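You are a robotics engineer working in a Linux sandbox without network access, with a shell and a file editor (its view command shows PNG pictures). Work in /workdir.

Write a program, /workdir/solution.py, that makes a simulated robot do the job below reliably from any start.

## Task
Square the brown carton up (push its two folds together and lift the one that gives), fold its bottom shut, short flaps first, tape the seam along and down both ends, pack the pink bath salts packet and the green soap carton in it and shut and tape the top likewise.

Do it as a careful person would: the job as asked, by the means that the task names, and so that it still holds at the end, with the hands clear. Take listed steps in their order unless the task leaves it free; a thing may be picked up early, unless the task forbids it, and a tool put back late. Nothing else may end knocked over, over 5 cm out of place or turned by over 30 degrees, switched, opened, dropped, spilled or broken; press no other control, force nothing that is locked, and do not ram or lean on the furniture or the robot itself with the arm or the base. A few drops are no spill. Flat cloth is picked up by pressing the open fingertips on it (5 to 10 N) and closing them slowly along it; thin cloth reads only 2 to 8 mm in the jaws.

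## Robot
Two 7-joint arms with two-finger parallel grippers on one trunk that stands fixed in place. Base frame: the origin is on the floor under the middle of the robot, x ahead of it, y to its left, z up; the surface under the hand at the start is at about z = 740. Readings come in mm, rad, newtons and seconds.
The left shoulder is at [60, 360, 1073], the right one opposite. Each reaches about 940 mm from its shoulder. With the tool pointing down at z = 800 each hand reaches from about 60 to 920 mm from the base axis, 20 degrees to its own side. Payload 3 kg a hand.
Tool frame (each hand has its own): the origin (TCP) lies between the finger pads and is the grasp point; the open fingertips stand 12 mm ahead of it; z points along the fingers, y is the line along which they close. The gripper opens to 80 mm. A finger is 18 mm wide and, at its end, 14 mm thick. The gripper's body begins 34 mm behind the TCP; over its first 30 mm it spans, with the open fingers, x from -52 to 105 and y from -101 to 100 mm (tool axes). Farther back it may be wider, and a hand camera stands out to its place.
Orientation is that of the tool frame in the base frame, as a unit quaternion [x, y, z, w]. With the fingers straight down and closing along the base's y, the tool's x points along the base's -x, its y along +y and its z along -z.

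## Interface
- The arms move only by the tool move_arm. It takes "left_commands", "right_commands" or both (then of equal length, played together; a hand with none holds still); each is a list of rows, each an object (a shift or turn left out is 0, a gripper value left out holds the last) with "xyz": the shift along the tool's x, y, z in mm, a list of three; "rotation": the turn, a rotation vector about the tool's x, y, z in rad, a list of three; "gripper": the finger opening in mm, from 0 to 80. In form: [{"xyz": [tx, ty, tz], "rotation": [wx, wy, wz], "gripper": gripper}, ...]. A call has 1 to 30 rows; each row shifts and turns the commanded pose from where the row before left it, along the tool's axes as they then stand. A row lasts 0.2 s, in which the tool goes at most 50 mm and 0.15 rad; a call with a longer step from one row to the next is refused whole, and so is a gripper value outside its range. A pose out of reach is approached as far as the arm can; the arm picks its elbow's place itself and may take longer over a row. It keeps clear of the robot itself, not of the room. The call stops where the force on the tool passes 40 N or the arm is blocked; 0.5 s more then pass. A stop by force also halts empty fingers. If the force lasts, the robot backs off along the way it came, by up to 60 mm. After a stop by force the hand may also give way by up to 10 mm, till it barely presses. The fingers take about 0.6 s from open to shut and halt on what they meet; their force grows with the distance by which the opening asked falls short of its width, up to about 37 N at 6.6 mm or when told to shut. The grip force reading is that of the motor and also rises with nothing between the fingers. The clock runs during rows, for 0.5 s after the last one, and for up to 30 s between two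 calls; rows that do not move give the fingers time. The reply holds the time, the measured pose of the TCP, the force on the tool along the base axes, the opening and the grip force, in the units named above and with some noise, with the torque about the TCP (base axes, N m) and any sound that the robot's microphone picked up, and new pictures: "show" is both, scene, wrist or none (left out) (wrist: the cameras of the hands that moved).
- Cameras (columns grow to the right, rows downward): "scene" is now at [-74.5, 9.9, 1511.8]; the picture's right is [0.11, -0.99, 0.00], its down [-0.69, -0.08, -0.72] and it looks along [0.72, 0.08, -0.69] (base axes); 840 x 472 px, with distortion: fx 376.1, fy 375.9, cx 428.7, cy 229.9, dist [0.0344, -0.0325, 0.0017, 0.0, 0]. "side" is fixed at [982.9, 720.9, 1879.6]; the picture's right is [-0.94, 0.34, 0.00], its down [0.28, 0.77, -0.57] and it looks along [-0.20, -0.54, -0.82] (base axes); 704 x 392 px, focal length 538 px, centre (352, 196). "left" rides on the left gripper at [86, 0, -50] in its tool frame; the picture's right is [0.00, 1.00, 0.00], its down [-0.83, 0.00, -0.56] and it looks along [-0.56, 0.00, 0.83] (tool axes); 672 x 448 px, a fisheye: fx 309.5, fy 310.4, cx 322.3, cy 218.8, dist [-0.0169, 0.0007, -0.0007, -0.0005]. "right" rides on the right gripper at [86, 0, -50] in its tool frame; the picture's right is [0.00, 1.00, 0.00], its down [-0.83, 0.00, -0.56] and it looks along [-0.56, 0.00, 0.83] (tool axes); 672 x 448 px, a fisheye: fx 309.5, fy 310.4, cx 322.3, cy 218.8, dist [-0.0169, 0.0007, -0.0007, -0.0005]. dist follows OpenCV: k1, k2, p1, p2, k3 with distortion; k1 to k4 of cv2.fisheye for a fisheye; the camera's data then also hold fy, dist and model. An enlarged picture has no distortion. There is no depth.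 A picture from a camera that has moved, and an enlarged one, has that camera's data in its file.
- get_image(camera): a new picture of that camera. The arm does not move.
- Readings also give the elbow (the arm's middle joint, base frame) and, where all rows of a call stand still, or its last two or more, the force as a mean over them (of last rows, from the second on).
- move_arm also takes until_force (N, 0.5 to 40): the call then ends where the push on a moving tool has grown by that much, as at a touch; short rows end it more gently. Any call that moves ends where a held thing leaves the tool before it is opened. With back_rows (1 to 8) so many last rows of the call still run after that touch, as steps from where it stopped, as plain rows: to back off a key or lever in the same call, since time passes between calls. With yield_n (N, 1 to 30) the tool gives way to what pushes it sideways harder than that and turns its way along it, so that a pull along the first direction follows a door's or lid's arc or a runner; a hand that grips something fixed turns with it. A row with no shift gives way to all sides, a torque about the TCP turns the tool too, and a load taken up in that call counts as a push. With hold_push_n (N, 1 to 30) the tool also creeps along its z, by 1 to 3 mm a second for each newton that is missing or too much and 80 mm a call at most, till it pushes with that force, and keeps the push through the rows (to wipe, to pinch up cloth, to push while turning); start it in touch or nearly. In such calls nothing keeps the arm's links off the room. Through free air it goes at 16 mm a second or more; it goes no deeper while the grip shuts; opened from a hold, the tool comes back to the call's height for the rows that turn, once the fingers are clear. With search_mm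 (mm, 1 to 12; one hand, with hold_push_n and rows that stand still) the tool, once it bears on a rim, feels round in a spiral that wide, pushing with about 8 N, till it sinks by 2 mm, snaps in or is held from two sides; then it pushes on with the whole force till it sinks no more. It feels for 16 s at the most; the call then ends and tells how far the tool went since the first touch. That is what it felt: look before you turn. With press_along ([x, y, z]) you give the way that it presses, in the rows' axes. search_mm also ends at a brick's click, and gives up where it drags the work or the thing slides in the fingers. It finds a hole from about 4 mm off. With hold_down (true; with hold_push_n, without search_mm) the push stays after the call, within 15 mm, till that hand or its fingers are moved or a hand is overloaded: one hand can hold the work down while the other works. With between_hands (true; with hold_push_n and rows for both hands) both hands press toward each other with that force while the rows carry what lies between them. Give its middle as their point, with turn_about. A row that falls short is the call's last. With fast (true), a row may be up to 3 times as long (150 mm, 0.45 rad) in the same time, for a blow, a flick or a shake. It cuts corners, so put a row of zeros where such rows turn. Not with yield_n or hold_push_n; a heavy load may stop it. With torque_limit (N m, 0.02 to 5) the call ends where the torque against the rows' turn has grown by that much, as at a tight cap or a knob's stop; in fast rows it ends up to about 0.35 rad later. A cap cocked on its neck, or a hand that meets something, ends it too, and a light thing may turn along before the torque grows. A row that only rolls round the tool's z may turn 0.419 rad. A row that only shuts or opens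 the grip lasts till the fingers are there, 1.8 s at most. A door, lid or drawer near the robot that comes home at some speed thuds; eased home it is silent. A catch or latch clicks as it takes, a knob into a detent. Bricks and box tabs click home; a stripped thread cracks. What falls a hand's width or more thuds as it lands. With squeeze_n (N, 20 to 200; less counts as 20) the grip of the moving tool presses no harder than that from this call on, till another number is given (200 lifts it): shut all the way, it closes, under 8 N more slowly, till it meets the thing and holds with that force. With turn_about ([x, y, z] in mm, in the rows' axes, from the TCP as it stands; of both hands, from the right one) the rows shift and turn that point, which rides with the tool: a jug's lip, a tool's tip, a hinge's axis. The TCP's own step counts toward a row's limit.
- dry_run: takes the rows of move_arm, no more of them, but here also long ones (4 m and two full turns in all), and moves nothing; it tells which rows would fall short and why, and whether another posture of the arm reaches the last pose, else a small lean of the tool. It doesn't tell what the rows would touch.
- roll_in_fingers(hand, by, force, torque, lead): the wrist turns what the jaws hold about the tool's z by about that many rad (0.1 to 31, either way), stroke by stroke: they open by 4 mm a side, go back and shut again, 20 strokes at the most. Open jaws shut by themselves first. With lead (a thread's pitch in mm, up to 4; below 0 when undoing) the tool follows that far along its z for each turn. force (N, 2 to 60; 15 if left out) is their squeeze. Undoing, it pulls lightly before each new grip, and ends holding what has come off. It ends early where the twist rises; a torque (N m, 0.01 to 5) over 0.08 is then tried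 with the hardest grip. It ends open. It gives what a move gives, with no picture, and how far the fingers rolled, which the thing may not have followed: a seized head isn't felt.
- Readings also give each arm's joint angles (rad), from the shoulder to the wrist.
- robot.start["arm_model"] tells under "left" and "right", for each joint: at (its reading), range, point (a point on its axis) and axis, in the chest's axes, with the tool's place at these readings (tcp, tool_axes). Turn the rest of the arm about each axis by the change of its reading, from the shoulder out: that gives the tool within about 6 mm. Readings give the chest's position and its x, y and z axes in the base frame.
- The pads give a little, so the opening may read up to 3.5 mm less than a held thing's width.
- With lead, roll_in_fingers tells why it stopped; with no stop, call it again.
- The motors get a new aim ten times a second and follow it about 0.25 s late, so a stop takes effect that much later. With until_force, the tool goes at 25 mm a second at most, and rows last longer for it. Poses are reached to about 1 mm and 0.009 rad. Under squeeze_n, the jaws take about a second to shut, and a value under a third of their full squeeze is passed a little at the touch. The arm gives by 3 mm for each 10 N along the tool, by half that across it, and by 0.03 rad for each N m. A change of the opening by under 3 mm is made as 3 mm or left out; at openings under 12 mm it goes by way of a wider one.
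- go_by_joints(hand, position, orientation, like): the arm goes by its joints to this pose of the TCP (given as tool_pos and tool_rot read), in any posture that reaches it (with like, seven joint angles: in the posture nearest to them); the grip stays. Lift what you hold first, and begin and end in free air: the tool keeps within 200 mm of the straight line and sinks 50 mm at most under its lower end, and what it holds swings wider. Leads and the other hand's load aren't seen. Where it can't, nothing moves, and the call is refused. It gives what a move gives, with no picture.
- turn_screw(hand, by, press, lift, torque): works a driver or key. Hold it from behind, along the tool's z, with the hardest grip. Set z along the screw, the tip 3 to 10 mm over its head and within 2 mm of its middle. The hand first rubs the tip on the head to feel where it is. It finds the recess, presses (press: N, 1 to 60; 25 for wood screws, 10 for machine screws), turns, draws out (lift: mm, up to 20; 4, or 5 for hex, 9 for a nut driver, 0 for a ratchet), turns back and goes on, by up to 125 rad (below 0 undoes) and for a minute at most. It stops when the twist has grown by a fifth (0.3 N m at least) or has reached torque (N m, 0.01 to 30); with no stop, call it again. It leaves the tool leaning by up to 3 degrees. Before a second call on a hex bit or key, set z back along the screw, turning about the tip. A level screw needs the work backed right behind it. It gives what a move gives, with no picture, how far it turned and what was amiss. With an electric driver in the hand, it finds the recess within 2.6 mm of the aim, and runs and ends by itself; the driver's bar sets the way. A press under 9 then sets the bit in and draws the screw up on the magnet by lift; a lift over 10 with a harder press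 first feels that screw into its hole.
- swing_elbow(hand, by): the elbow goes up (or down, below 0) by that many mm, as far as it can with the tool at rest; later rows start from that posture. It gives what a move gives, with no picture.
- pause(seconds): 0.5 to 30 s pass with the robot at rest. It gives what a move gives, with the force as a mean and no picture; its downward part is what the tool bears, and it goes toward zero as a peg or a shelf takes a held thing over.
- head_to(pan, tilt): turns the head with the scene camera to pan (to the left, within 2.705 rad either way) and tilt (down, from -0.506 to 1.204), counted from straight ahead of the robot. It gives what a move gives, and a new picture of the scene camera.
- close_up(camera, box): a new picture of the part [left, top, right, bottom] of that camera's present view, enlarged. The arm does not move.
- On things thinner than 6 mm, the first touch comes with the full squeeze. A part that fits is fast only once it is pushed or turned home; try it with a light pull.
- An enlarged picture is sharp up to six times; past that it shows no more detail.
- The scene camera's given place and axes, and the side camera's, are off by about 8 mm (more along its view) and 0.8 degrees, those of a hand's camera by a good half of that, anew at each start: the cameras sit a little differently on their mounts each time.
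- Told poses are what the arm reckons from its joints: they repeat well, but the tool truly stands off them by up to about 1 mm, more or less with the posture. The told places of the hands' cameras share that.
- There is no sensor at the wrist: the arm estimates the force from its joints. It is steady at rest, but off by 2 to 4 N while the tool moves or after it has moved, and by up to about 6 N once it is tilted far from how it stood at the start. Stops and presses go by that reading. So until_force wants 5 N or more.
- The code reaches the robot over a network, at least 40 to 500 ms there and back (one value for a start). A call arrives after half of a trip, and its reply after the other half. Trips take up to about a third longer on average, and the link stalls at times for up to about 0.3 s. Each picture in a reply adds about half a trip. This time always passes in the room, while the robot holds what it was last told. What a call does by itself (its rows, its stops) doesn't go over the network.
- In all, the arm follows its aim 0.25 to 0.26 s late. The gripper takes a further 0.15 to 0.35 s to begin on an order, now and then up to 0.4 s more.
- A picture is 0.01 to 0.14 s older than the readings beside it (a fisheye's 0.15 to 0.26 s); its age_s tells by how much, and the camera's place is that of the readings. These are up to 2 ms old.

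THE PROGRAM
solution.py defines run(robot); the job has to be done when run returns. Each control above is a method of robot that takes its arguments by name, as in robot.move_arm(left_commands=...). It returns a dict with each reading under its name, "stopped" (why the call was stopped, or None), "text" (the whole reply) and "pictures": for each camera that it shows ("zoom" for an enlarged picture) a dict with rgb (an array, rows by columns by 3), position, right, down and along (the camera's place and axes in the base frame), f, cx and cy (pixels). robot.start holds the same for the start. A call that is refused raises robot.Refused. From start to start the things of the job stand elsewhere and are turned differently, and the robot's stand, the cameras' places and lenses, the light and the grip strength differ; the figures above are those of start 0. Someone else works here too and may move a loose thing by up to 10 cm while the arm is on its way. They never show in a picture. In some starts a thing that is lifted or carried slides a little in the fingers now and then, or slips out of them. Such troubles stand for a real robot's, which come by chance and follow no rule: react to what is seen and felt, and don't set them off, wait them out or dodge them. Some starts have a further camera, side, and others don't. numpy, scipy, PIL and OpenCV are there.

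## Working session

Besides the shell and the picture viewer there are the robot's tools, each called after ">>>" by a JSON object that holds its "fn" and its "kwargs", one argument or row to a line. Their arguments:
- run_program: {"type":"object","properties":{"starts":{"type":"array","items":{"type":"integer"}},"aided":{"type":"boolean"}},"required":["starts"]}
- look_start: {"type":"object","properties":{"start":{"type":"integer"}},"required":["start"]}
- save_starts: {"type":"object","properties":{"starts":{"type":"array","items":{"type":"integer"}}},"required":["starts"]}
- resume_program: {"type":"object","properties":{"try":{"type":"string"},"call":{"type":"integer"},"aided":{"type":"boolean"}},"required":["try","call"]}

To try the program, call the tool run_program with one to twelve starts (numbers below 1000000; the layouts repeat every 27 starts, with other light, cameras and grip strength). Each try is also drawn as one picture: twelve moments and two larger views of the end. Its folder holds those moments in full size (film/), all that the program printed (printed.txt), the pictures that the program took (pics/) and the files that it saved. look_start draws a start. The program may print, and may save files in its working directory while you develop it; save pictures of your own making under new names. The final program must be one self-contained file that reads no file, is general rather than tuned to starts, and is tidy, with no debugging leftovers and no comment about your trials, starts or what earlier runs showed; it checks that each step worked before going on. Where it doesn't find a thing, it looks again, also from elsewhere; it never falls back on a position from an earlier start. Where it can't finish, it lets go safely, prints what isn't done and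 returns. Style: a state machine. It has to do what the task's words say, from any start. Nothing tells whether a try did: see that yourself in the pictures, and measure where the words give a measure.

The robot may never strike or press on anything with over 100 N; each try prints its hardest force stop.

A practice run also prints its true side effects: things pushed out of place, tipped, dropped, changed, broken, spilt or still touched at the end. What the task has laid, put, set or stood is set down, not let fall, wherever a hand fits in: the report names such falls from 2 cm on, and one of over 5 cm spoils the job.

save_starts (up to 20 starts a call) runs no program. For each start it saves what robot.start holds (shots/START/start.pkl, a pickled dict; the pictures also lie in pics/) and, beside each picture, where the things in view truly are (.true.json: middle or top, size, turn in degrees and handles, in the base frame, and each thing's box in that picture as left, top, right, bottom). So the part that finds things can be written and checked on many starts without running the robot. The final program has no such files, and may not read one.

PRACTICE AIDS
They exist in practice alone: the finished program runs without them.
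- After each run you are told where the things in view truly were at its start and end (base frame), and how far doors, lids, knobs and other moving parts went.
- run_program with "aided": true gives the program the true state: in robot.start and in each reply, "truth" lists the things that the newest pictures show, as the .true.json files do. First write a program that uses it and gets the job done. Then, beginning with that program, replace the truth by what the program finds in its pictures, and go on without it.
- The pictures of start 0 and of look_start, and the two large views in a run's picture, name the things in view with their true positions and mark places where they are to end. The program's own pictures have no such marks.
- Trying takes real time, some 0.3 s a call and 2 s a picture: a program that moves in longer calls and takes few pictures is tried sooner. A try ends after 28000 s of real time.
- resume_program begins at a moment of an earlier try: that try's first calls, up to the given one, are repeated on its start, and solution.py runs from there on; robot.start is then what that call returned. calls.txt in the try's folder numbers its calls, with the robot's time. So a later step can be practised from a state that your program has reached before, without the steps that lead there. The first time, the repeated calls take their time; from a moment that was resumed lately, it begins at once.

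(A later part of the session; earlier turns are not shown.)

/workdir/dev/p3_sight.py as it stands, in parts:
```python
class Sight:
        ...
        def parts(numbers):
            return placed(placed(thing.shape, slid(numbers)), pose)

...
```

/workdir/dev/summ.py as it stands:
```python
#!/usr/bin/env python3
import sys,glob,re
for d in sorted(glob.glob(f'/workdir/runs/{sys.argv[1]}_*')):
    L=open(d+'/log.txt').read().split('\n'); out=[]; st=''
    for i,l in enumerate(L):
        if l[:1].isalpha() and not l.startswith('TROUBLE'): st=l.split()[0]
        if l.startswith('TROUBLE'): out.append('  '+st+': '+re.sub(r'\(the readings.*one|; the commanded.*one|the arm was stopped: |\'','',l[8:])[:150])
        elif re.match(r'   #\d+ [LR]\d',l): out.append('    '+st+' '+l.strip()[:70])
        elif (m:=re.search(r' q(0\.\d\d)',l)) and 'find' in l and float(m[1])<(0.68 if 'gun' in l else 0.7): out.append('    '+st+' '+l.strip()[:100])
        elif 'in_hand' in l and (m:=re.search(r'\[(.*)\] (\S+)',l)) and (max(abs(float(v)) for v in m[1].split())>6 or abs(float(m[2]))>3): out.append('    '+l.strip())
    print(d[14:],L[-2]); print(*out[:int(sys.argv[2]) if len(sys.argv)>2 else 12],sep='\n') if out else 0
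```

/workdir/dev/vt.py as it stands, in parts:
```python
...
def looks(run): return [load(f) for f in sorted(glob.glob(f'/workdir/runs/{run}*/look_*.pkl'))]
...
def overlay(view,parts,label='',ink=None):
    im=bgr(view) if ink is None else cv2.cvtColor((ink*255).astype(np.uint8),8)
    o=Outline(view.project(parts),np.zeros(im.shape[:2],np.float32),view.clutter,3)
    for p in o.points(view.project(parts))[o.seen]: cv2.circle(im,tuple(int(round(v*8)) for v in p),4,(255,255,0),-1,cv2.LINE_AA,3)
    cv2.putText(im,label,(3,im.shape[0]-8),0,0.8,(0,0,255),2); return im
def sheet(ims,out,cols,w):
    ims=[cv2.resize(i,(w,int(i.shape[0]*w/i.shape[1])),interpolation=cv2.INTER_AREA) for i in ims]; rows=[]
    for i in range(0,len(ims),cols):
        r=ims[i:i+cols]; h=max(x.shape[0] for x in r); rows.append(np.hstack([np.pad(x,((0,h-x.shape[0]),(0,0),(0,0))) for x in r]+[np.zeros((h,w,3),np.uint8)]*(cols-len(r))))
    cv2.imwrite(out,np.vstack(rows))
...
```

>>> {"fn": "run_program", "kwargs": {
  "starts": [1,3,8,9,15,18,6,10,12,14,16,17],
  "aided": true
}}

```text
start 1: the program ran to its end; ended at 360 s after 182 calls; force stops 7, the hardest at 40 N; side effects: none; picture: runs/057_start1/film.png
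truly, at the start (base frame, mm): brown carton middle [629.0, -193.0, 742.0], turned -80.0 degrees; pink bath salts packet middle [625.0, 48.0, 761.0], turned 55.0 degrees; brown carton inside top [585.0, -200.0, 818.0], turned -80.0 degrees; green soap carton middle [518.0, 118.0, 756.0], turned 81.0 degrees; brown carton back bottom flap middle [566.0, -356.0, 751.0], turned to 0.0 degrees (shut 90.0, open 0.0); brown carton right bottom flap middle [575.0, -385.0, 744.0], turned to -0.0 degrees (shut 90.0, open 0.0); brown carton back wall middle [654.0, -340.0, 751.0], turned to 178.0 degrees (shut 90.0, open 0.0); red tape gun middle [671.0, -532.0, 769.0], turned 36.0 degrees; brown carton front bottom flap middle [541.0, -208.0, 742.0], turned to 0.0 degrees (shut 90.0, open 0.0); brown carton left bottom flap middle [540.0, -177.0, 748.0], turned to 0.0 degrees (shut 90.0, open 0.0); brown carton back top flap middle [742.0, -325.0, 751.0], turned to 0.0 degrees (shut 90.0, open 0.0); brown carton right top flap middle [743.0, -356.0, 744.0], turned to -0.0 degrees (shut 90.0, open 0.0); brown carton left top flap middle [707.0, -149.0, 748.0], turned to 0.0 degrees (shut 90.0, open 0.0); brown carton left wall middle [623.0, -163.0, 748.0], turned to 2.0 degrees (shut 90.0, open 0.0); carton leaflet middle [951.0, -102.0, 873.0], turned -78.0 degrees; brown carton front top flap middle [716.0, -178.0, 742.0], turned to 0.0 degrees (shut 90.0, open 0.0)
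truly, at the end (base frame, mm): brown carton middle [643.0, -97.0, 742.0], turned -90.0 degrees; pink bath salts packet middle [639.0, 252.0, 761.0], turned 0.0 degrees; brown carton inside top [598.0, -98.0, 818.0], turned -90.0 degrees; green soap carton middle [494.0, 252.0, 756.0], turned 1.0 degrees; red tape gun middle [671.0, -532.0, 769.0], turned 36.0 degrees
truly, parts that move: brown carton back bottom flap turns from 90 (shut) to 0 (open) degrees: 0 at the start, 0 to 0 on the way, 0 at the end; brown carton right bottom flap turns from 90 (shut) to 0 (open) degrees: -0 at the start, -0 to -0 on the way, -0 at the end; brown carton back wall turns from 90 (shut) to 0 (open) degrees: 178 at the start, 45 to 178 on the way, 99.9 at the end; brown carton front bottom flap turns from 90 (shut) to 0 (open) degrees: 0 at the start, 0 to 0.1 on the way, 0.1 at the end; brown carton left bottom flap turns from 90 (shut) to 0 (open) degrees: 0 at the start, 0 to 0 on the way, 0 at the end; brown carton back top flap turns from 90 (shut) to 0 (open) degrees: 0 at the start, 0 to 0 on the way, 0 at the end; brown carton right top flap turns from 90 (shut) to 0 (open) degrees: -0 at the start, -0 to -0 on the way, -0 at the end; brown carton left top flap turns from 90 (shut) to 0 (open) degrees: 0 at the start, 0 to 0 on the way, -0 at the end
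clear_space: the held thing has slipped out of the fingers
square: the carton does not lie as it should
square: the arm was stopped: stopped in row 4 (left hand): the force on the tool passed its limit at 40 N (the readings are from after the stop); the commanded pose is now the measured one
square: the arm was stopped: stopped in row 4 (left hand): the force on the tool passed its limit at 40 N (the readings are from after the stop); the commanded pose is now the measured one
square: the arm was stopped: stopped in row 8 (left hand): the force on the tool passed its limit at 40 N (the readings are from after the stop); the commanded pose is now the measured one
square: the arm was stopped: stopped in row 5 (left hand): the force on the tool passed its limit at 40 N (the readings are from after the stop); the commanded pose is now the measured one
square: the arm was stopped: stopped in row 4 (left hand): the force on the tool passed its limit at 40 N (the readings are from after the stop); the commanded pose is now the measured one
square: the arm was stopped: stopped in row 4 (left hand): the force on the tool passed its limit at 40 N (the readings are from after the stop); the commanded pose is now the measured one
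square: the arm was stopped: stopped in row 2 (left hand): the force on the tool passed its limit at 40 N (the readings are from after the stop); the commanded pose is now the measured one
Not done: shutting and taping the bottom, packing the pink packet, packing the green packet, shutting and taping the top.

start 3: the program ran to its end; ended at 792 s after 354 calls; force stops 0; side effects: none; picture: runs/057_start3/film.png
truly, at the start (base frame, mm): brown carton middle [704.0, -72.0, 742.0], turned -82.0 degrees; pink bath salts packet middle [759.0, 188.0, 761.0], turned 134.0 degrees; brown carton inside top [660.0, -78.0, 818.0], turned -82.0 degrees; green soap carton middle [636.0, 114.0, 756.0], turned -140.0 degrees; brown carton back bottom flap middle [638.0, -233.0, 751.0], turned to 0.0 degrees (shut 90.0, open 0.0); brown carton right bottom flap middle [646.0, -262.0, 744.0], turned to -0.0 degrees (shut 90.0, open 0.0); brown carton front bottom flap middle [616.0, -85.0, 742.0], turned to 0.0 degrees (shut 90.0, open 0.0); brown carton left bottom flap middle [616.0, -54.0, 748.0], turned to 0.0 degrees (shut 90.0, open 0.0); brown carton back wall middle [726.0, -220.0, 751.0], turned to 178.0 degrees (shut 90.0, open 0.0); brown carton left wall middle [700.0, -42.0, 748.0], turned to 2.0 degrees (shut 90.0, open 0.0); red tape gun middle [736.0, -423.0, 769.0], turned 6.0 degrees; brown carton back top flap middle [814.0, -207.0, 751.0], turned to 0.0 degrees (shut 90.0, open 0.0); brown carton left top flap middle [784.0, -30.0, 748.0], turned to 0.0 degrees (shut 90.0, open 0.0)
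truly, at the end (base frame, mm): brown carton middle [659.0, -143.0, 792.0], turned 160.0 degrees; pink bath salts packet middle [686.0, -58.0, 764.0], turned -110.0 degrees; brown carton inside top [685.0, -70.0, 748.0], turned 160.0 degrees; green soap carton middle [685.0, -57.0, 801.0], turned -110.0 degrees
truly, parts that move: brown carton back bottom flap turns from 90 (shut) to 0 (open) degrees: 0 at the start, 0 to 90.3 on the way, 90 at the end; brown carton right bottom flap turns from 90 (shut) to 0 (open) degrees: -0 at the start, -0 to 156.2 on the way, 89.7 at the end; brown carton front bottom flap turns from 90 (shut) to 0 (open) degrees: 0 at the start, -1.2 to 90.3 on the way, 90 at the end; brown carton left bottom flap turns from 90 (shut) to 0 (open) degrees: 0 at the start, 0 to 156.7 on the way, 89.7 at the end; brown carton back wall turns from 90 (shut) to 0 (open) degrees: 178 at the start, 45 to 178 on the way, 92.6 at the end; brown carton left wall turns from 90 (shut) to 0 (open) degrees: 2 at the start, 2 to 135 on the way, 87.4 at the end; brown carton back top flap turns from 90 (shut) to 0 (open) degrees: 0 at the start, -55 to 90.3 on the way, 90.3 at the end; brown carton left top flap turns from 90 (shut) to 0 (open) degrees: 0 at the start, -26.2 to 157.5 on the way, 90.2 at the end
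tape: 213 mm along the seam, 62 and 42 mm down the ends
pack: the held thing has slipped out of the fingers
tape: 213 mm along the seam, 90 and 90 mm down the ends
The carton is packed, and taped at the bottom and the top.

start 8: the program ran to its end; ended at 688 s after 349 calls; force stops 0; side effects: none; picture: runs/057_start8/film.png
truly, at the start (base frame, mm): brown carton middle [724.0, -241.0, 742.0], turned -86.0 degrees; pink bath salts packet middle [848.0, 39.0, 761.0], turned -83.0 degrees; brown carton inside top [679.0, -245.0, 818.0], turned -86.0 degrees; green soap carton middle [637.0, 42.0, 756.0], turned -55.0 degrees; brown carton back bottom flap middle [647.0, -398.0, 751.0], turned to 0.0 degrees (shut 90.0, open 0.0); brown carton front bottom flap middle [635.0, -248.0, 742.0], turned to 0.0 degrees (shut 90.0, open 0.0); brown carton left bottom flap middle [637.0, -218.0, 748.0], turned to 0.0 degrees (shut 90.0, open 0.0); brown carton right bottom flap middle [653.0, -427.0, 744.0], turned to -0.0 degrees (shut 90.0, open 0.0); brown carton back wall middle [735.0, -391.0, 751.0], turned to 178.0 degrees (shut 90.0, open 0.0); brown carton left wall middle [721.0, -211.0, 748.0], turned to 2.0 degrees (shut 90.0, open 0.0); brown carton back top flap middle [824.0, -384.0, 751.0], turned to 0.0 degrees (shut 90.0, open 0.0); brown carton left top flap middle [806.0, -205.0, 748.0], turned to 0.0 degrees (shut 90.0, open 0.0); brown carton front top flap middle [812.0, -234.0, 742.0], turned to 0.0 degrees (shut 90.0, open 0.0); red tape gun middle [767.0, -630.0, 769.0], turned 26.0 degrees
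truly, at the end (base frame, mm): brown carton middle [655.0, -198.0, 792.0], turned 160.0 degrees; pink bath salts packet middle [685.0, -114.0, 764.0], turned 70.0 degrees; brown carton inside top [682.0, -126.0, 748.0], turned 160.0 degrees; green soap carton middle [685.0, -115.0, 801.0], turned 70.0 degrees
truly, parts that move: brown carton back bottom flap turns from 90 (shut) to 0 (open) degrees: 0 at the start, 0 to 90.3 on the way, 90 at the end; brown carton front bottom flap turns from 90 (shut) to 0 (open) degrees: 0 at the start, -1.6 to 90.3 on the way, 90 at the end; brown carton left bottom flap turns from 90 (shut) to 0 (open) degrees: 0 at the start, 0 to 154.1 on the way, 89.7 at the end; brown carton right bottom flap turns from 90 (shut) to 0 (open) degrees: -0 at the start, -0 to 157.8 on the way, 89.7 at the end; brown carton back wall turns from 90 (shut) to 0 (open) degrees: 178 at the start, 45 to 178 on the way, 90.7 at the end; brown carton left wall turns from 90 (shut) to 0 (open) degrees: 2 at the start, 2 to 135 on the way, 89.3 at the end; brown carton back top flap turns from 90 (shut) to 0 (open) degrees: 0 at the start, -53.1 to 90.3 on the way, 90.3 at the end; brown carton left top flap turns from 90 (shut) to 0 (open) degrees: 0 at the start, -24.8 to 156.6 on the way, 90 at the end
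square: the carton does not lie as it should
tape: 213 mm along the seam, 62 and 72 mm down the ends
tape: 213 mm along the seam, 90 and 90 mm down the ends
The carton is packed, and taped at the bottom and the top.

start 9: the program ran to its end; ended at 804 s after 344 calls; force stops 0; side effects: none; picture: runs/057_start9/film.png
truly, at the start (base frame, mm): brown carton middle [732.0, -274.0, 742.0], turned -80.0 degrees; pink bath salts packet middle [787.0, 87.0, 761.0], turned 42.0 degrees; brown carton inside top [688.0, -282.0, 818.0], turned -80.0 degrees; green soap carton middle [630.0, -27.0, 756.0], turned 11.0 degrees; brown carton back bottom flap middle [670.0, -437.0, 751.0], turned to 0.0 degrees (shut 90.0, open 0.0); brown carton front bottom flap middle [644.0, -289.0, 742.0], turned to 0.0 degrees (shut 90.0, open 0.0); brown carton left bottom flap middle [643.0, -259.0, 748.0], turned to 0.0 degrees (shut 90.0, open 0.0); brown carton right bottom flap middle [679.0, -466.0, 744.0], turned to -0.0 degrees (shut 90.0, open 0.0); brown carton back wall middle [758.0, -421.0, 751.0], turned to 178.0 degrees (shut 90.0, open 0.0); brown carton left wall middle [726.0, -244.0, 748.0], turned to 2.0 degrees (shut 90.0, open 0.0); brown carton right wall middle [763.0, -451.0, 744.0], turned to 2.0 degrees (shut 90.0, open 0.0)
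truly, at the end (base frame, mm): brown carton middle [673.0, -197.0, 792.0], turned 161.0 degrees; pink bath salts packet middle [701.0, -113.0, 764.0], turned 71.0 degrees; brown carton inside top [698.0, -125.0, 748.0], turned 161.0 degrees; green soap carton middle [701.0, -113.0, 801.0], turned 71.0 degrees
truly, parts that move: brown carton back bottom flap turns from 90 (shut) to 0 (open) degrees: 0 at the start, 0 to 90.3 on the way, 90 at the end; brown carton front bottom flap turns from 90 (shut) to 0 (open) degrees: 0 at the start, -2 to 90.3 on the way, 90 at the end; brown carton left bottom flap turns from 90 (shut) to 0 (open) degrees: 0 at the start, 0 to 157.6 on the way, 89.7 at the end; brown carton right bottom flap turns from 90 (shut) to 0 (open) degrees: -0 at the start, -0 to 155.5 on the way, 89.7 at the end; brown carton back wall turns from 90 (shut) to 0 (open) degrees: 178 at the start, 45 to 178 on the way, 91.9 at the end; brown carton left wall turns from 90 (shut) to 0 (open) degrees: 2 at the start, 2 to 135 on the way, 88.1 at the end; brown carton right wall turns from 90 (shut) to 0 (open) degrees: 2 at the start, 2 to 135 on the way, 88.1 at the end; brown carton left top flap turns from 90 (shut) to 0 (open) degrees: 0 at the start, -24.8 to 155.3 on the way, 90.1 at the end
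tape: 213 mm along the seam, 62 and 52 mm down the ends
tape: 213 mm along the seam, 90 and 90 mm down the ends
The carton is packed, and taped at the bottom and the top.

start 15: the program ran to its end; ended at 304 s after 169 calls; force stops 7, the hardest at 40 N; side effects: none; picture: runs/057_start15/film.png
truly, at the start (base frame, mm): brown carton middle [682.0, -39.0, 742.0], turned -98.0 degrees; pink bath salts packet middle [600.0, 187.0, 761.0], turned -8.0 degrees; brown carton inside top [638.0, -33.0, 818.0], turned -98.0 degrees; green soap carton middle [515.0, 67.0, 756.0], turned -102.0 degrees; brown carton back bottom flap middle [574.0, -175.0, 751.0], turned to 0.0 degrees (shut 90.0, open 0.0); brown carton right bottom flap middle [574.0, -206.0, 744.0], turned to -0.0 degrees (shut 90.0, open 0.0); brown carton back wall middle [662.0, -188.0, 751.0], turned to 178.0 degrees (shut 90.0, open 0.0); brown carton right wall middle [658.0, -218.0, 744.0], turned to 2.0 degrees (shut 90.0, open 0.0); brown carton front bottom flap middle [594.0, -27.0, 742.0], turned to 0.0 degrees (shut 90.0, open 0.0); brown carton left bottom flap middle [602.0, 2.0, 748.0], turned to 0.0 degrees (shut 90.0, open 0.0); brown carton left wall middle [687.0, -9.0, 748.0], turned to 2.0 degrees (shut 90.0, open 0.0); brown carton back top flap middle [750.0, -200.0, 751.0], turned to 0.0 degrees (shut 90.0, open 0.0); brown carton front top flap middle [770.0, -51.0, 742.0], turned to 0.0 degrees (shut 90.0, open 0.0); brown carton left top flap middle [771.0, -21.0, 748.0], turned to 0.0 degrees (shut 90.0, open 0.0)
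truly, at the end (base frame, mm): brown carton middle [673.0, -82.0, 742.0], turned -90.0 degrees; pink bath salts packet middle [639.0, 263.0, 761.0], turned 0.0 degrees; brown carton inside top [628.0, -82.0, 818.0], turned -90.0 degrees; green soap carton middle [496.0, 281.0, 756.0], turned 180.0 degrees
truly, parts that move: brown carton back bottom flap turns from 90 (shut) to 0 (open) degrees: 0 at the start, 0 to 0 on the way, 0 at the end; brown carton right bottom flap turns from 90 (shut) to 0 (open) degrees: -0 at the start, -0 to -0 on the way, -0 at the end; brown carton back wall turns from 90 (shut) to 0 (open) degrees: 178 at the start, 45 to 178 on the way, 100.2 at the end; brown carton right wall turns from 90 (shut) to 0 (open) degrees: 2 at the start, 2 to 135 on the way, 79.8 at the end; brown carton front bottom flap turns from 90 (shut) to 0 (open) degrees: 0 at the start, 0 to 1.2 on the way, 1.1 at the end; brown carton left bottom flap turns from 90 (shut) to 0 (open) degrees: 0 at the start, 0 to 0 on the way, 0 at the end; brown carton left wall turns from 90 (shut) to 0 (open) degrees: 2 at the start, 2 to 135 on the way, 79.8 at the end; brown carton back top flap turns from 90 (shut) to 0 (open) degrees: 0 at the start, 0 to 0 on the way, 0 at the end
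square: the carton does not lie as it should
square: the arm was stopped: stopped in row 8 (left hand): the force on the tool passed its limit at 40 N (the readings are from after the stop); the commanded pose is now the measured one
square: the arm was stopped: stopped in row 4 (left hand): the force on the tool passed its limit at 40 N (the readings are from after the stop); the commanded pose is now the measured one
square: the arm was stopped: stopped in row 9 (left hand): the force on the tool passed its limit at 40 N (the readings are from after the stop); the commanded pose is now the measured one
square: the arm was stopped: stopped in row 3 (left hand): the force on the tool passed its limit at 40 N (the readings are from after the stop); the commanded pose is now the measured one
square: the arm was stopped: stopped in row 11 (left hand): the force on the tool passed its limit at 40 N (the readings are from after the stop); the commanded pose is now the measured one
square: the arm was stopped: stopped in row 3 (left hand): the force on the tool passed its limit at 40 N (the readings are from after the stop); the commanded pose is now the measured one
square: the arm was stopped: stopped in row 11 (left hand): the force on the tool passed its limit at 40 N (the readings are from after the stop); the commanded pose is now the measured one
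Not done: shutting and taping the bottom, packing the pink packet, packing the green packet, shutting and taping the top.

start 18: the program ran to its end; ended at 787 s after 376 calls; force stops 1, the hardest at 48 N; side effects: none; picture: runs/057_start18/film.png
truly, at the start (base frame, mm): brown carton middle [589.0, -203.0, 742.0], turned -115.0 degrees; pink bath salts packet middle [650.0, 37.0, 761.0], turned -58.0 degrees; brown carton inside top [548.0, -184.0, 818.0], turned -115.0 degrees; green soap carton middle [549.0, 26.0, 756.0], turned -84.0 degrees; brown carton back bottom flap middle [445.0, -301.0, 751.0], turned to 0.0 degrees (shut 90.0, open 0.0); brown carton right bottom flap middle [436.0, -330.0, 744.0], turned to -0.0 degrees (shut 90.0, open 0.0); brown carton back wall middle [526.0, -339.0, 751.0], turned to 178.0 degrees (shut 90.0, open 0.0); brown carton right wall middle [513.0, -366.0, 744.0], turned to 2.0 degrees (shut 90.0, open 0.0); brown carton left bottom flap middle [524.0, -140.0, 748.0], turned to 0.0 degrees (shut 90.0, open 0.0); brown carton front bottom flap middle [508.0, -165.0, 742.0], turned to 0.0 degrees (shut 90.0, open 0.0); brown carton back top flap middle [606.0, -376.0, 751.0], turned to 0.0 degrees (shut 90.0, open 0.0); brown carton left wall middle [601.0, -175.0, 748.0], turned to 2.0 degrees (shut 90.0, open 0.0); brown carton front top flap middle [669.0, -240.0, 742.0], turned to 0.0 degrees (shut 90.0, open 0.0); red tape gun middle [624.0, -537.0, 769.0], turned 14.0 degrees; brown carton left top flap middle [678.0, -211.0, 748.0], turned to 0.0 degrees (shut 90.0, open 0.0)
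truly, at the end (base frame, mm): brown carton middle [658.0, -149.0, 792.0], turned 159.0 degrees; pink bath salts packet middle [686.0, -66.0, 764.0], turned 69.0 degrees; brown carton inside top [685.0, -77.0, 748.0], turned 159.0 degrees; green soap carton middle [686.0, -66.0, 801.0], turned 69.0 degrees; red tape gun middle [622.0, -535.0, 769.0], turned 14.0 degrees
truly, parts that move: brown carton back bottom flap turns from 90 (shut) to 0 (open) degrees: 0 at the start, 0 to 90.4 on the way, 90 at the end; brown carton right bottom flap turns from 90 (shut) to 0 (open) degrees: -0 at the start, -0 to 155 on the way, 89.7 at the end; brown carton back wall turns from 90 (shut) to 0 (open) degrees: 178 at the start, 45 to 178 on the way, 91.9 at the end; brown carton right wall turns from 90 (shut) to 0 (open) degrees: 2 at the start, 2 to 135 on the way, 88.1 at the end; brown carton left bottom flap turns from 90 (shut) to 0 (open) degrees: 0 at the start, 0 to 164.3 on the way, 90.1 at the end; brown carton front bottom flap turns from 90 (shut) to 0 (open) degrees: 0 at the start, -1.5 to 90.4 on the way, 90 at the end; brown carton back top flap turns from 90 (shut) to 0 (open) degrees: 0 at the start, -55 to 90.3 on the way, 90.3 at the end; brown carton left wall turns from 90 (shut) to 0 (open) degrees: 2 at the start, 2 to 135 on the way, 88.1 at the end
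fold_long: the arm was stopped: stopped in row 13 (left hand): the force on the tool passed its limit at 48 N (the readings are from after the stop); the commanded pose is now the measured one
tape: 213 mm along the seam, 62 and 62 mm down the ends
tape: 213 mm along the seam, 90 and 90 mm down the ends
The carton is packed, and taped at the bottom and the top.

start 6: the program ran to its end; ended at 311 s after 168 calls; force stops 8, the hardest at 40 N; side effects: none; picture: runs/057_start6/film.png
truly, at the start (base frame, mm): brown carton middle [605.0, -125.0, 742.0], turned -90.0 degrees; pink bath salts packet middle [731.0, 152.0, 761.0], turned 136.0 degrees; brown carton inside top [560.0, -125.0, 818.0], turned -90.0 degrees; green soap carton middle [546.0, 199.0, 756.0], turned -108.0 degrees; brown carton back bottom flap middle [516.0, -275.0, 751.0], turned to 0.0 degrees (shut 90.0, open 0.0); brown carton front bottom flap middle [516.0, -125.0, 742.0], turned to 0.0 degrees (shut 90.0, open 0.0); brown carton back wall middle [605.0, -275.0, 751.0], turned to 178.0 degrees (shut 90.0, open 0.0); brown carton left bottom flap middle [520.0, -95.0, 748.0], turned to 0.0 degrees (shut 90.0, open 0.0); brown carton left wall middle [605.0, -95.0, 748.0], turned to 2.0 degrees (shut 90.0, open 0.0); brown carton left top flap middle [690.0, -95.0, 748.0], turned to 0.0 degrees (shut 90.0, open 0.0); brown carton back top flap middle [694.0, -275.0, 751.0], turned to 0.0 degrees (shut 90.0, open 0.0); brown carton front top flap middle [694.0, -125.0, 742.0], turned to 0.0 degrees (shut 90.0, open 0.0)
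truly, at the end (base frame, mm): brown carton middle [605.0, -116.0, 742.0], turned -90.0 degrees; pink bath salts packet middle [776.0, 235.0, 761.0], turned -180.0 degrees; brown carton inside top [560.0, -116.0, 818.0], turned -90.0 degrees; green soap carton middle [486.0, 236.0, 756.0], turned -180.0 degrees; red tape gun middle [644.0, -536.0, 769.0], turned 10.0 degrees; brown carton right bottom flap middle [520.0, -236.0, 817.0], turned to -0.0 degrees (shut 90.0, open 0.0)
truly, parts that move: brown carton back bottom flap turns from 90 (shut) to 0 (open) degrees: 0 at the start, 0 to 0 on the way, 0 at the end; brown carton front bottom flap turns from 90 (shut) to 0 (open) degrees: 0 at the start, 0 to 0.1 on the way, 0.1 at the end; brown carton back wall turns from 90 (shut) to 0 (open) degrees: 178 at the start, 45 to 178 on the way, 99.8 at the end; brown carton left bottom flap turns from 90 (shut) to 0 (open) degrees: 0 at the start, 0 to 0 on the way, 0 at the end; brown carton left wall turns from 90 (shut) to 0 (open) degrees: 2 at the start, 2 to 135 on the way, 80.2 at the end; brown carton left top flap turns from 90 (shut) to 0 (open) degrees: 0 at the start, 0 to 0 on the way, -0 at the end; brown carton back top flap turns from 90 (shut) to 0 (open) degrees: 0 at the start, 0 to 0 on the way, 0 at the end; brown carton front top flap turns from 90 (shut) to 0 (open) degrees: 0 at the start, 0 to 0.8 on the way, 0.8 at the end
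square: the carton does not lie as it should
square: the arm was stopped: stopped in row 5 (left hand): the force on the tool passed its limit at 40 N (the readings are from after the stop); the commanded pose is now the measured one
square: the arm was stopped: stopped in row 4 (left hand): the force on the tool passed its limit at 40 N (the readings are from after the stop); the commanded pose is now the measured one
square: the arm was stopped: stopped in row 5 (left hand): the force on the tool passed its limit at 40 N (the readings are from after the stop); the commanded pose is now the measured one
square: the arm was stopped: stopped in row 5 (left hand): the force on the tool passed its limit at 40 N (the readings are from after the stop); the commanded pose is now the measured one
square: the arm was stopped: stopped in row 4 (left hand): the force on the tool passed its limit at 40 N (the readings are from after the stop); the commanded pose is now the measured one
square: the arm was stopped: stopped in row 6 (left hand): the force on the tool passed its limit at 40 N (the readings are from after the stop); the commanded pose is now the measured one
square: the arm was stopped: stopped in row 3 (left hand): the force on the tool passed its limit at 40 N (the readings are from after the stop); the commanded pose is now the measured one
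Not done: shutting and taping the bottom, packing the pink packet, packing the green packet, shutting and taping the top.

start 10: the program ran to its end; ended at 298 s after 167 calls; force stops 7, the hardest at 40 N; side effects: none; picture: runs/057_start10/film.png
truly, at the start (base frame, mm): brown carton middle [712.0, -150.0, 742.0], turned -74.0 degrees; pink bath salts packet middle [691.0, 49.0, 761.0], turned -5.0 degrees; brown carton inside top [669.0, -162.0, 818.0], turned -74.0 degrees; green soap carton middle [669.0, 196.0, 756.0], turned 24.0 degrees; brown carton back bottom flap middle [668.0, -319.0, 751.0], turned to 0.0 degrees (shut 90.0, open 0.0); brown carton right bottom flap middle [680.0, -347.0, 744.0], turned to -0.0 degrees (shut 90.0, open 0.0); brown carton back wall middle [753.0, -294.0, 751.0], turned to 178.0 degrees (shut 90.0, open 0.0); brown carton right wall middle [762.0, -324.0, 744.0], turned to 2.0 degrees (shut 90.0, open 0.0); brown carton front bottom flap middle [627.0, -175.0, 742.0], turned to 0.0 degrees (shut 90.0, open 0.0); brown carton left bottom flap middle [622.0, -145.0, 748.0], turned to 0.0 degrees (shut 90.0, open 0.0); red tape gun middle [798.0, -484.0, 769.0], turned -1.0 degrees; brown carton left wall middle [704.0, -121.0, 748.0], turned to 2.0 degrees (shut 90.0, open 0.0); brown carton back top flap middle [839.0, -270.0, 751.0], turned to 0.0 degrees (shut 90.0, open 0.0); brown carton right top flap middle [843.0, -300.0, 744.0], turned to -0.0 degrees (shut 90.0, open 0.0); brown carton left top flap middle [786.0, -98.0, 748.0], turned to 0.0 degrees (shut 90.0, open 0.0); brown carton front top flap middle [798.0, -126.0, 742.0], turned to 0.0 degrees (shut 90.0, open 0.0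)
truly, at the end (base frame, mm): brown carton middle [690.0, -67.0, 742.0], turned -90.0 degrees; pink bath salts packet middle [591.0, 283.0, 761.0], turned 0.0 degrees; brown carton inside top [646.0, -68.0, 818.0], turned -90.0 degrees; green soap carton middle [736.0, 283.0, 756.0], turned 0.0 degrees
truly, parts that move: brown carton back bottom flap turns from 90 (shut) to 0 (open) degrees: 0 at the start, 0 to 0 on the way, 0 at the end; brown carton right bottom flap turns from 90 (shut) to 0 (open) degrees: -0 at the start, -0 to -0 on the way, -0 at the end; brown carton back wall turns from 90 (shut) to 0 (open) degrees: 178 at the start, 45 to 178 on the way, 100.7 at the end; brown carton right wall turns from 90 (shut) to 0 (open) degrees: 2 at the start, 2 to 135 on the way, 79.3 at the end; brown carton front bottom flap turns from 90 (shut) to 0 (open) degrees: 0 at the start, 0 to 0.1 on the way, 0.1 at the end; brown carton left bottom flap turns from 90 (shut) to 0 (open) degrees: 0 at the start, 0 to 0 on the way, -0 at the end; brown carton left wall turns from 90 (shut) to 0 (open) degrees: 2 at the start, 2 to 135 on the way, 79.3 at the end; brown carton back top flap turns from 90 (shut) to 0 (open) degrees: 0 at the start, 0 to 0 on the way, 0 at the end
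square: the carton does not lie as it should
square: the arm was stopped: stopped in row 5 (left hand): the force on the tool passed its limit at 40 N (the readings are from after the stop); the commanded pose is now the measured one
square: the arm was stopped: stopped in row 4 (left hand): the force on the tool passed its limit at 40 N (the readings are from after the stop); the commanded pose is now the measured one
square: the arm was stopped: stopped in row 4 (left hand): the force on the tool passed its limit at 40 N (the readings are from after the stop); the commanded pose is now the measured one
square: the arm was stopped: stopped in row 4 (left hand): the force on the tool passed its limit at 40 N (the readings are from after the stop); the commanded pose is now the measured one
square: the arm was stopped: stopped in row 11 (left hand): the force on the tool passed its limit at 40 N (the readings are from after the stop); the commanded pose is now the measured one
square: the arm was stopped: stopped in row 5 (left hand): the force on the tool passed its limit at 40 N (the readings are from after the stop); the commanded pose is now the measured one
square: the arm was stopped: stopped in row 4 (left hand): the force on the tool passed its limit at 40 N (the readings are from after the stop); the commanded pose is now the measured one
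Not done: shutting and taping the bottom, packing the pink packet, packing the green packet, shutting and taping the top.

start 12: the program ran to its end; ended at 358 s after 180 calls; force stops 7, the hardest at 40 N; side effects: none; picture: runs/057_start12/film.png
truly, at the start (base frame, mm): brown carton middle [646.0, -177.0, 742.0], turned -96.0 degrees; pink bath salts packet middle [607.0, 53.0, 761.0], turned -90.0 degrees; brown carton inside top [602.0, -172.0, 818.0], turned -96.0 degrees; green soap carton middle [588.0, 208.0, 756.0], turned -168.0 degrees; brown carton back bottom flap middle [541.0, -316.0, 751.0], turned to 0.0 degrees (shut 90.0, open 0.0); brown carton right bottom flap middle [542.0, -346.0, 744.0], turned to -0.0 degrees (shut 90.0, open 0.0); brown carton back wall middle [630.0, -326.0, 751.0], turned to 178.0 degrees (shut 90.0, open 0.0); brown carton front bottom flap middle [558.0, -167.0, 742.0], turned to 0.0 degrees (shut 90.0, open 0.0); brown carton back top flap middle [718.0, -335.0, 751.0], turned to 0.0 degrees (shut 90.0, open 0.0); brown carton left bottom flap middle [565.0, -137.0, 748.0], turned to 0.0 degrees (shut 90.0, open 0.0); brown carton left wall middle [649.0, -147.0, 748.0], turned to 2.0 degrees (shut 90.0, open 0.0); brown carton front top flap middle [734.0, -186.0, 742.0], turned to 0.0 degrees (shut 90.0, open 0.0); brown carton left top flap middle [734.0, -156.0, 748.0], turned to 0.0 degrees (shut 90.0, open 0.0); red tape gun middle [775.0, -534.0, 769.0], turned 16.0 degrees
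truly, at the end (base frame, mm): brown carton middle [638.0, -109.0, 742.0], turned -90.0 degrees; pink bath salts packet middle [688.0, 239.0, 761.0], turned 180.0 degrees; brown carton inside top [593.0, -109.0, 818.0], turned -90.0 degrees; green soap carton middle [543.0, 239.0, 756.0], turned 180.0 degrees
truly, parts that move: brown carton back bottom flap turns from 90 (shut) to 0 (open) degrees: 0 at the start, 0 to 0 on the way, 0 at the end; brown carton right bottom flap turns from 90 (shut) to 0 (open) degrees: -0 at the start, -0 to -0 on the way, 0 at the end; brown carton back wall turns from 90 (shut) to 0 (open) degrees: 178 at the start, 45 to 178 on the way, 99.4 at the end; brown carton front bottom flap turns from 90 (shut) to 0 (open) degrees: 0 at the start, 0 to 0.3 on the way, 0.3 at the end; brown carton back top flap turns from 90 (shut) to 0 (open) degrees: 0 at the start, 0 to 0 on the way, 0 at the end; brown carton left bottom flap turns from 90 (shut) to 0 (open) degrees: 0 at the start, 0 to 0 on the way, 0 at the end; brown carton left wall turns from 90 (shut) to 0 (open) degrees: 2 at the start, 2 to 135 on the way, 80.6 at the end; brown carton front top flap turns from 90 (shut) to 0 (open) degrees: 0 at the start, 0 to 0.3 on the way, 0.3 at the end
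square: the arm was stopped: stopped in row 4 (right hand): the force on the tool passed its limit at 40 N (the readings are from after the stop); the commanded pose is now the measured one
square: the arm was stopped: stopped in row 5 (left hand): the force on the tool passed its limit at 40 N (the readings are from after the stop); the commanded pose is now the measured one
square: the carton does not lie as it should
square: the arm was stopped: stopped in row 3 (left hand): the force on the tool passed its limit at 40 N (the readings are from after the stop); the commanded pose is now the measured one
square: the arm was stopped: stopped in row 6 (left hand): the force on the tool passed its limit at 40 N (the readings are from after the stop); the commanded pose is now the measured one
square: the arm was stopped: stopped in row 3 (left hand): the force on the tool passed its limit at 40 N (the readings are from after the stop); the commanded pose is now the measured one
square: the arm was stopped: stopped in row 3 (left hand): the force on the tool passed its limit at 40 N (the readings are from after the stop); the commanded pose is now the measured one
square: the arm was stopped: stopped in row 4 (left hand): the force on the tool passed its limit at 40 N (the readings are from after the stop); the commanded pose is now the measured one
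Not done: shutting and taping the bottom, packing the pink packet, packing the green packet, shutting and taping the top.

start 14: the program ran to its end; ended at 805 s after 358 calls; force stops 1, the hardest at 40 N; side effects: none; picture: runs/057_start14/film.png
truly, at the start (base frame, mm): brown carton middle [744.0, -117.0, 742.0], turned -86.0 degrees; pink bath salts packet middle [754.0, 86.0, 761.0], turned -32.0 degrees; brown carton inside top [699.0, -120.0, 818.0], turned -86.0 degrees; green soap carton middle [587.0, 136.0, 756.0], turned 9.0 degrees; brown carton back bottom flap middle [665.0, -272.0, 751.0], turned to 0.0 degrees (shut 90.0, open 0.0); brown carton right bottom flap middle [671.0, -302.0, 744.0], turned to -0.0 degrees (shut 90.0, open 0.0); brown carton front bottom flap middle [655.0, -123.0, 742.0], turned to 0.0 degrees (shut 90.0, open 0.0); brown carton left bottom flap middle [657.0, -92.0, 748.0], turned to 0.0 degrees (shut 90.0, open 0.0); brown carton left wall middle [742.0, -87.0, 748.0], turned to 2.0 degrees (shut 90.0, open 0.0); brown carton back wall middle [753.0, -266.0, 751.0], turned to 178.0 degrees (shut 90.0, open 0.0); brown carton left top flap middle [826.0, -81.0, 748.0], turned to 0.0 degrees (shut 90.0, open 0.0)
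truly, at the end (base frame, mm): brown carton middle [658.0, -171.0, 792.0], turned 160.0 degrees; pink bath salts packet middle [686.0, -85.0, 764.0], turned 70.0 degrees; brown carton inside top [685.0, -99.0, 748.0], turned 160.0 degrees; green soap carton middle [688.0, -85.0, 801.0], turned 70.0 degrees
truly, parts that move: brown carton back bottom flap turns from 90 (shut) to 0 (open) degrees: 0 at the start, 0 to 90.3 on the way, 90 at the end; brown carton right bottom flap turns from 90 (shut) to 0 (open) degrees: -0 at the start, -0 to 154.4 on the way, 89.7 at the end; brown carton front bottom flap turns from 90 (shut) to 0 (open) degrees: 0 at the start, -1.5 to 90.3 on the way, 90 at the end; brown carton left bottom flap turns from 90 (shut) to 0 (open) degrees: 0 at the start, 0 to 157.6 on the way, 89.7 at the end; brown carton left wall turns from 90 (shut) to 0 (open) degrees: 2 at the start, 2 to 135 on the way, 88.5 at the end; brown carton back wall turns from 90 (shut) to 0 (open) degrees: 178 at the start, 45 to 178 on the way, 91.5 at the end; brown carton left top flap turns from 90 (shut) to 0 (open) degrees: 0 at the start, -25.4 to 154.5 on the way, 90.1 at the end; brown carton right wall turns from 90 (shut) to 0 (open) degrees: 2 at the start, 2 to 135 on the way, 88.5 at the end
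square: the carton does not lie as it should
square: the arm was stopped: stopped in row 4 (left hand): the force on the tool passed its limit at 40 N (the readings are from after the stop); the commanded pose is now the measured one
tape: 213 mm along the seam, 62 and 62 mm down the ends
tape: 213 mm along the seam, 90 and 90 mm down the ends
The carton is packed, and taped at the bottom and the top.

start 16: the program ran to its end; ended at 337 s after 167 calls; force stops 7, the hardest at 40 N; side effects: none; picture: runs/057_start16/film.png
truly, at the start (base frame, mm): brown carton middle [642.0, -52.0, 742.0], turned -75.0 degrees; pink bath salts packet middle [797.0, 136.0, 761.0], turned 127.0 degrees; brown carton inside top [599.0, -64.0, 818.0], turned -75.0 degrees; green soap carton middle [593.0, 172.0, 756.0], turned 41.0 degrees; brown carton back wall middle [681.0, -197.0, 751.0], turned to 178.0 degrees (shut 90.0, open 0.0); brown carton back bottom flap middle [596.0, -220.0, 751.0], turned to 0.0 degrees (shut 90.0, open 0.0); brown carton right wall middle [689.0, -226.0, 744.0], turned to 2.0 degrees (shut 90.0, open 0.0); brown carton right bottom flap middle [607.0, -248.0, 744.0], turned to -0.0 degrees (shut 90.0, open 0.0); brown carton back top flap middle [767.0, -174.0, 751.0], turned to 0.0 degrees (shut 90.0, open 0.0); brown carton right top flap middle [771.0, -204.0, 744.0], turned to -0.0 degrees (shut 90.0, open 0.0); brown carton left wall middle [635.0, -23.0, 748.0], turned to 2.0 degrees (shut 90.0, open 0.0); brown carton left top flap middle [717.0, -1.0, 748.0], turned to 0.0 degrees (shut 90.0, open 0.0); brown carton front bottom flap middle [557.0, -75.0, 742.0], turned to 0.0 degrees (shut 90.0, open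 0.0); brown carton left bottom flap middle [553.0, -45.0, 748.0], turned to 0.0 degrees (shut 90.0, open 0.0); brown carton front top flap middle [728.0, -29.0, 742.0], turned to 0.0 degrees (shut 90.0, open 0.0); red tape gun middle [753.0, -522.0, 769.0], turned -6.0 degrees
truly, at the end (base frame, mm): brown carton middle [664.0, -106.0, 742.0], turned -90.0 degrees; pink bath salts packet middle [688.0, 240.0, 761.0], turned 180.0 degrees; brown carton inside top [619.0, -106.0, 818.0], turned -90.0 degrees; green soap carton middle [543.0, 240.0, 756.0], turned 0.0 degrees
truly, parts that move: brown carton back wall turns from 90 (shut) to 0 (open) degrees: 178 at the start, 45 to 178 on the way, 99.7 at the end; brown carton back bottom flap turns from 90 (shut) to 0 (open) degrees: 0 at the start, 0 to 0 on the way, 0 at the end; brown carton right wall turns from 90 (shut) to 0 (open) degrees: 2 at the start, 2 to 135 on the way, 80.3 at the end; brown carton right bottom flap turns from 90 (shut) to 0 (open) degrees: -0 at the start, -0 to -0 on the way, -0 at the end; brown carton back top flap turns from 90 (shut) to 0 (open) degrees: 0 at the start, 0 to 0 on the way, 0 at the end; brown carton right top flap turns from 90 (shut) to 0 (open) degrees: -0 at the start, -0 to -0 on the way, -0 at the end; brown carton left wall turns from 90 (shut) to 0 (open) degrees: 2 at the start, 2 to 135 on the way, 80.3 at the end; brown carton left top flap turns from 90 (shut) to 0 (open) degrees: 0 at the start, 0 to 0 on the way, 0 at the end
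square: the carton does not lie as it should
square: the arm was stopped: stopped in row 11 (left hand): the force on the tool passed its limit at 40 N (the readings are from after the stop); the commanded pose is now the measured one
square: the arm was stopped: stopped in row 3 (left hand): the force on the tool passed its limit at 40 N (the readings are from after the stop); the commanded pose is now the measured one
square: the arm was stopped: stopped in row 4 (left hand): the force on the tool passed its limit at 40 N (the readings are from after the stop); the commanded pose is now the measured one
square: the arm was stopped: stopped in row 4 (left hand): the force on the tool passed its limit at 40 N (the readings are from after the stop); the commanded pose is now the measured one
square: the arm was stopped: stopped in row 3 (left hand): the force on the tool passed its limit at 40 N (the readings are from after the stop); the commanded pose is now the measured one
square: the arm was stopped: stopped in row 4 (left hand): the force on the tool passed its limit at 40 N (the readings are from after the stop); the commanded pose is now the measured one
square: the arm was stopped: stopped in row 4 (left hand): the force on the tool passed its limit at 40 N (the readings are from after the stop); the commanded pose is now the measured one
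Not done: shutting and taping the bottom, packing the pink packet, packing the green packet, shutting and taping the top.

start 17: the program ran to its end; ended at 305 s after 168 calls; force stops 7, the hardest at 40 N; side effects: none; picture: runs/057_start17/film.png
truly, at the start (base frame, mm): pink bath salts packet middle [705.0, 87.0, 761.0], turned 105.0 degrees; brown carton inside top [646.0, -110.0, 818.0], turned -128.0 degrees; green soap carton middle [552.0, 119.0, 756.0], turned -49.0 degrees; brown carton back wall middle [588.0, -256.0, 751.0], turned to 178.0 degrees (shut 90.0, open 0.0); brown carton back bottom flap middle [519.0, -201.0, 751.0], turned to 0.0 degrees (shut 90.0, open 0.0); brown carton right bottom flap middle [503.0, -227.0, 744.0], turned to -0.0 degrees (shut 90.0, open 0.0); brown carton back top flap middle [658.0, -310.0, 751.0], turned to 0.0 degrees (shut 90.0, open 0.0); brown carton front bottom flap middle [611.0, -83.0, 742.0], turned to 0.0 degrees (shut 90.0, open 0.0); brown carton left wall middle [700.0, -114.0, 748.0], turned to 2.0 degrees (shut 90.0, open 0.0); brown carton front top flap middle [751.0, -193.0, 742.0], turned to 0.0 degrees (shut 90.0, open 0.0); brown carton left bottom flap middle [633.0, -62.0, 748.0], turned to 0.0 degrees (shut 90.0, open 0.0); brown carton left top flap middle [766.0, -166.0, 748.0], turned to 0.0 degrees (shut 90.0, open 0.0)
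truly, at the end (base frame, mm): brown carton middle [634.0, -140.0, 742.0], turned -91.0 degrees; pink bath salts packet middle [687.0, 206.0, 761.0], turned -180.0 degrees; brown carton inside top [589.0, -139.0, 818.0], turned -91.0 degrees; green soap carton middle [543.0, 205.0, 756.0], turned 0.0 degrees; brown carton right bottom flap middle [547.0, -258.0, 817.0], turned to -0.0 degrees (shut 90.0, open 0.0)
truly, parts that move: brown carton back wall turns from 90 (shut) to 0 (open) degrees: 178 at the start, 45 to 178 on the way, 100.3 at the end; brown carton back bottom flap turns from 90 (shut) to 0 (open) degrees: 0 at the start, 0 to 0 on the way, 0 at the end; brown carton right bottom flap turns from 90 (shut) to 0 (open) degrees: -0 at the start, -0 to -0 on the way, -0 at the end; brown carton back top flap turns from 90 (shut) to 0 (open) degrees: 0 at the start, 0 to 0 on the way, 0 at the end; brown carton front bottom flap turns from 90 (shut) to 0 (open) degrees: 0 at the start, 0 to 0.1 on the way, 0.1 at the end; brown carton left wall turns from 90 (shut) to 0 (open) degrees: 2 at the start, 2 to 135 on the way, 79.7 at the end; brown carton front top flap turns from 90 (shut) to 0 (open) degrees: 0 at the start, 0 to 1.3 on the way, 1.2 at the end; brown carton left bottom flap turns from 90 (shut) to 0 (open) degrees: 0 at the start, 0 to 0 on the way, 0 at the end
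square: the carton does not lie as it should
square: the arm was stopped: stopped in row 4 (left hand): the force on the tool passed its limit at 40 N (the readings are from after the stop); the commanded pose is now the measured one
square: the arm was stopped: stopped in row 4 (left hand): the force on the tool passed its limit at 40 N (the readings are from after the stop); the commanded pose is now the measured one
square: the arm was stopped: stopped in row 7 (left hand): the force on the tool passed its limit at 40 N (the readings are from after the stop); the commanded pose is now the measured one
square: the arm was stopped: stopped in row 4 (left hand): the force on the tool passed its limit at 40 N (the readings are from after the stop); the commanded pose is now the measured one
square: the arm was stopped: stopped in row 4 (left hand): the force on the tool passed its limit at 40 N (the readings are from after the stop); the commanded pose is now the measured one
square: the arm was stopped: stopped in row 5 (left hand): the force on the tool passed its limit at 40 N (the readings are from after the stop); the commanded pose is now the measured one
square: the arm was stopped: stopped in row 3 (left hand): the force on the tool passed its limit at 40 N (the readings are from after the stop); the commanded pose is now the measured one
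Not done: shutting and taping the bottom, packing the pink packet, packing the green packet, shutting and taping the top.
```

```bash
cd /workdir
for s in 6 10 8; do awk '/^square/{n++} n>=1' runs/057_start$s/log.txt | grep -v rejoint | head -9 | cut -c1-150; done;  awk '/^square/{n++} n>=1' runs/057_start12/log.txt | head -3 | cut -c1-190; cd dev; cat > t3.py <<'EOF'
from vt import *
ims=[]
for run in ('057_start6','057_start10'):
  L=[d for d in looks(run) if d['kind']=='find' and d['args'][0]=='carton' and d['args'][1].lie!='flat'][:2]
  for d in L:
    v=d['views'][0]; print(d['file'],d['args'][1],d['res'],len(d['views'])); ims+=[overlay(v,d['res'].parts())]
sheet(ims,'/tmp/m.png',2,600)
EOF
python3 t3.py | sed 's/np.float64//g; s/\(\.[0-9]\)[0-9]*/\1/g'
```

```text
square #68 t90
   #74 L611,30,753 F-1,28,6 o50 R607,-344,779 F-1,-28,3 o50 
   #83 find carton 558,-122 y-90.1 down c87 L50,22 S35,13 q0.63  | d 29.8,-6.5,-0.1 c90 L-99,-99 S-99,-0
TROUBLE the carton does not lie as it should #83 ['square:1088', 'check:921']
recover #83 t132
   #85 find carton 558,-121 y-90.1 down c88 L50,22 S35,12 q0.65  | d 30.0,-4.8,-0.1 c90 L-99,-99 S-99,-0
square #85 t132
   #89 L559,48,755 F-0,-1,1 o50 R557,-278,920 F0,-2,1 o50 stopped in row 5 (left hand): the force on the tool passed its limit at 40 N (the readings a
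TROUBLE the arm was stopped: stopped in row 5 (left hand): the force on the tool passed its limit at 40 N (the readings are from after the stop); the 
square #66 t86
   #72 L696,78,753 F-1,26,3 o50 R693,-296,778 F0,-25,4 o50 
   #81 find carton 643,-82 y-89.9 down c88 L55,29 S45,12 q0.54  | d 29.7,-14.8,0.1 c90 L-99,-99 S-99,-99
TROUBLE the carton does not lie as it should #81 ['square:1088', 'check:921']
recover #81 t124
   #83 find carton 643,-83 y-89.9 down c86 L54,29 S45,15 q0.58  | d 29.5,-15.8,0.1 c90 L-99,-99 S-99,-99
square #83 t124
   #87 L642,84,755 F1,-1,-0 o50 R642,-240,919 F-0,-1,1 o50 stopped in row 5 (left hand): the force on the tool passed its limit at 40 N (the readings 
TROUBLE the arm was stopped: stopped in row 5 (left hand): the force on the tool passed its limit at 40 N (the readings are from after the stop); the 
square #69 t94
   #75 L701,-18,752 F-1,31,2 o50 R688,-392,779 F-4,-24,4 o50 
   #84 find carton 647,-164 y-91.6 down c91 L-34,29 S49,15 q0.64  | d 28.4,-2.9,0.4 c90 L-99,-99 S-99,-0
TROUBLE the carton does not lie as it should #84 ['square:1088', 'check:921']
recover #84 t131
   #86 find carton 647,-164 y-91.6 down c91 L-41,29 S49,15 q0.65  | d 28.4,-3.1,0.4 c90 L-99,-99 S-99,-0
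square #86 t131
   #97 find carton 693,-201 y-91.0 lying c87 L0,0 S0,0 q1.00  | d 0.3,-5.8,0.0 c90 L0,0 S0,0
stand_up #97 t161
square #68 t108
   #71 L639,48,752 F1,1,-0 o50 R640,-353,753 F0,0,1 o50 stopped in row 4 (right hand): the force on the tool passed its limit at 40 N (the readings are
TROUBLE the arm was stopped: stopped in row 4 (right hand): the force on the tool passed its limit at 40 N (the readings are from after the stop); the commanded pose is now the measured one 
/workdir/runs/057_start6/look_083.pkl Carton(x=(607.5), y=(-98.4), yaw=(-90.3), lie='lying', corner=90, long=(0.0, 0.0), short=(0.0, 0.0)) Carton(x=(558.0), y=(-122.4), yaw=(-90.0), lie='down', corner=(86.7), long=((49.6), (21.5)), short=((34.8), (12.6))) 1
/workdir/runs/057_start6/look_085.pkl Carton(x=(558.0), y=(-122.4), yaw=(-90.0), lie='down', corner=(86.7), long=((49.6), (21.5)), short=((34.8), (12.6))) Carton(x=(558.2), y=(-120.7), yaw=(-90.1), lie='down', corner=(88.2), long=((49.5), (21.7)), short=((35.1), (12.0))) 1
/workdir/runs/057_start10/look_081.pkl Carton(x=(692.4), y=(-49.8), yaw=(-89.9), lie='lying', corner=90, long=(0.0, 0.0), short=(0.0, 0.0)) Carton(x=(642.9), y=(-81.8), yaw=(-89.9), lie='down', corner=(87.6), long=((54.8), (28.8)), short=((45.1), (12.2))) 1
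/workdir/runs/057_start10/look_083.pkl Carton(x=(642.9), y=(-81.8), yaw=(-89.9), lie='down', corner=(87.6), long=((54.8), (28.8)), short=((45.1), (12.2))) Carton(x=(642.7), y=(-82.7), yaw=(-89.8), lie='down', corner=(86.4), long=((54.2), (28.8)), short=((45.0), (15.1))) 1
```

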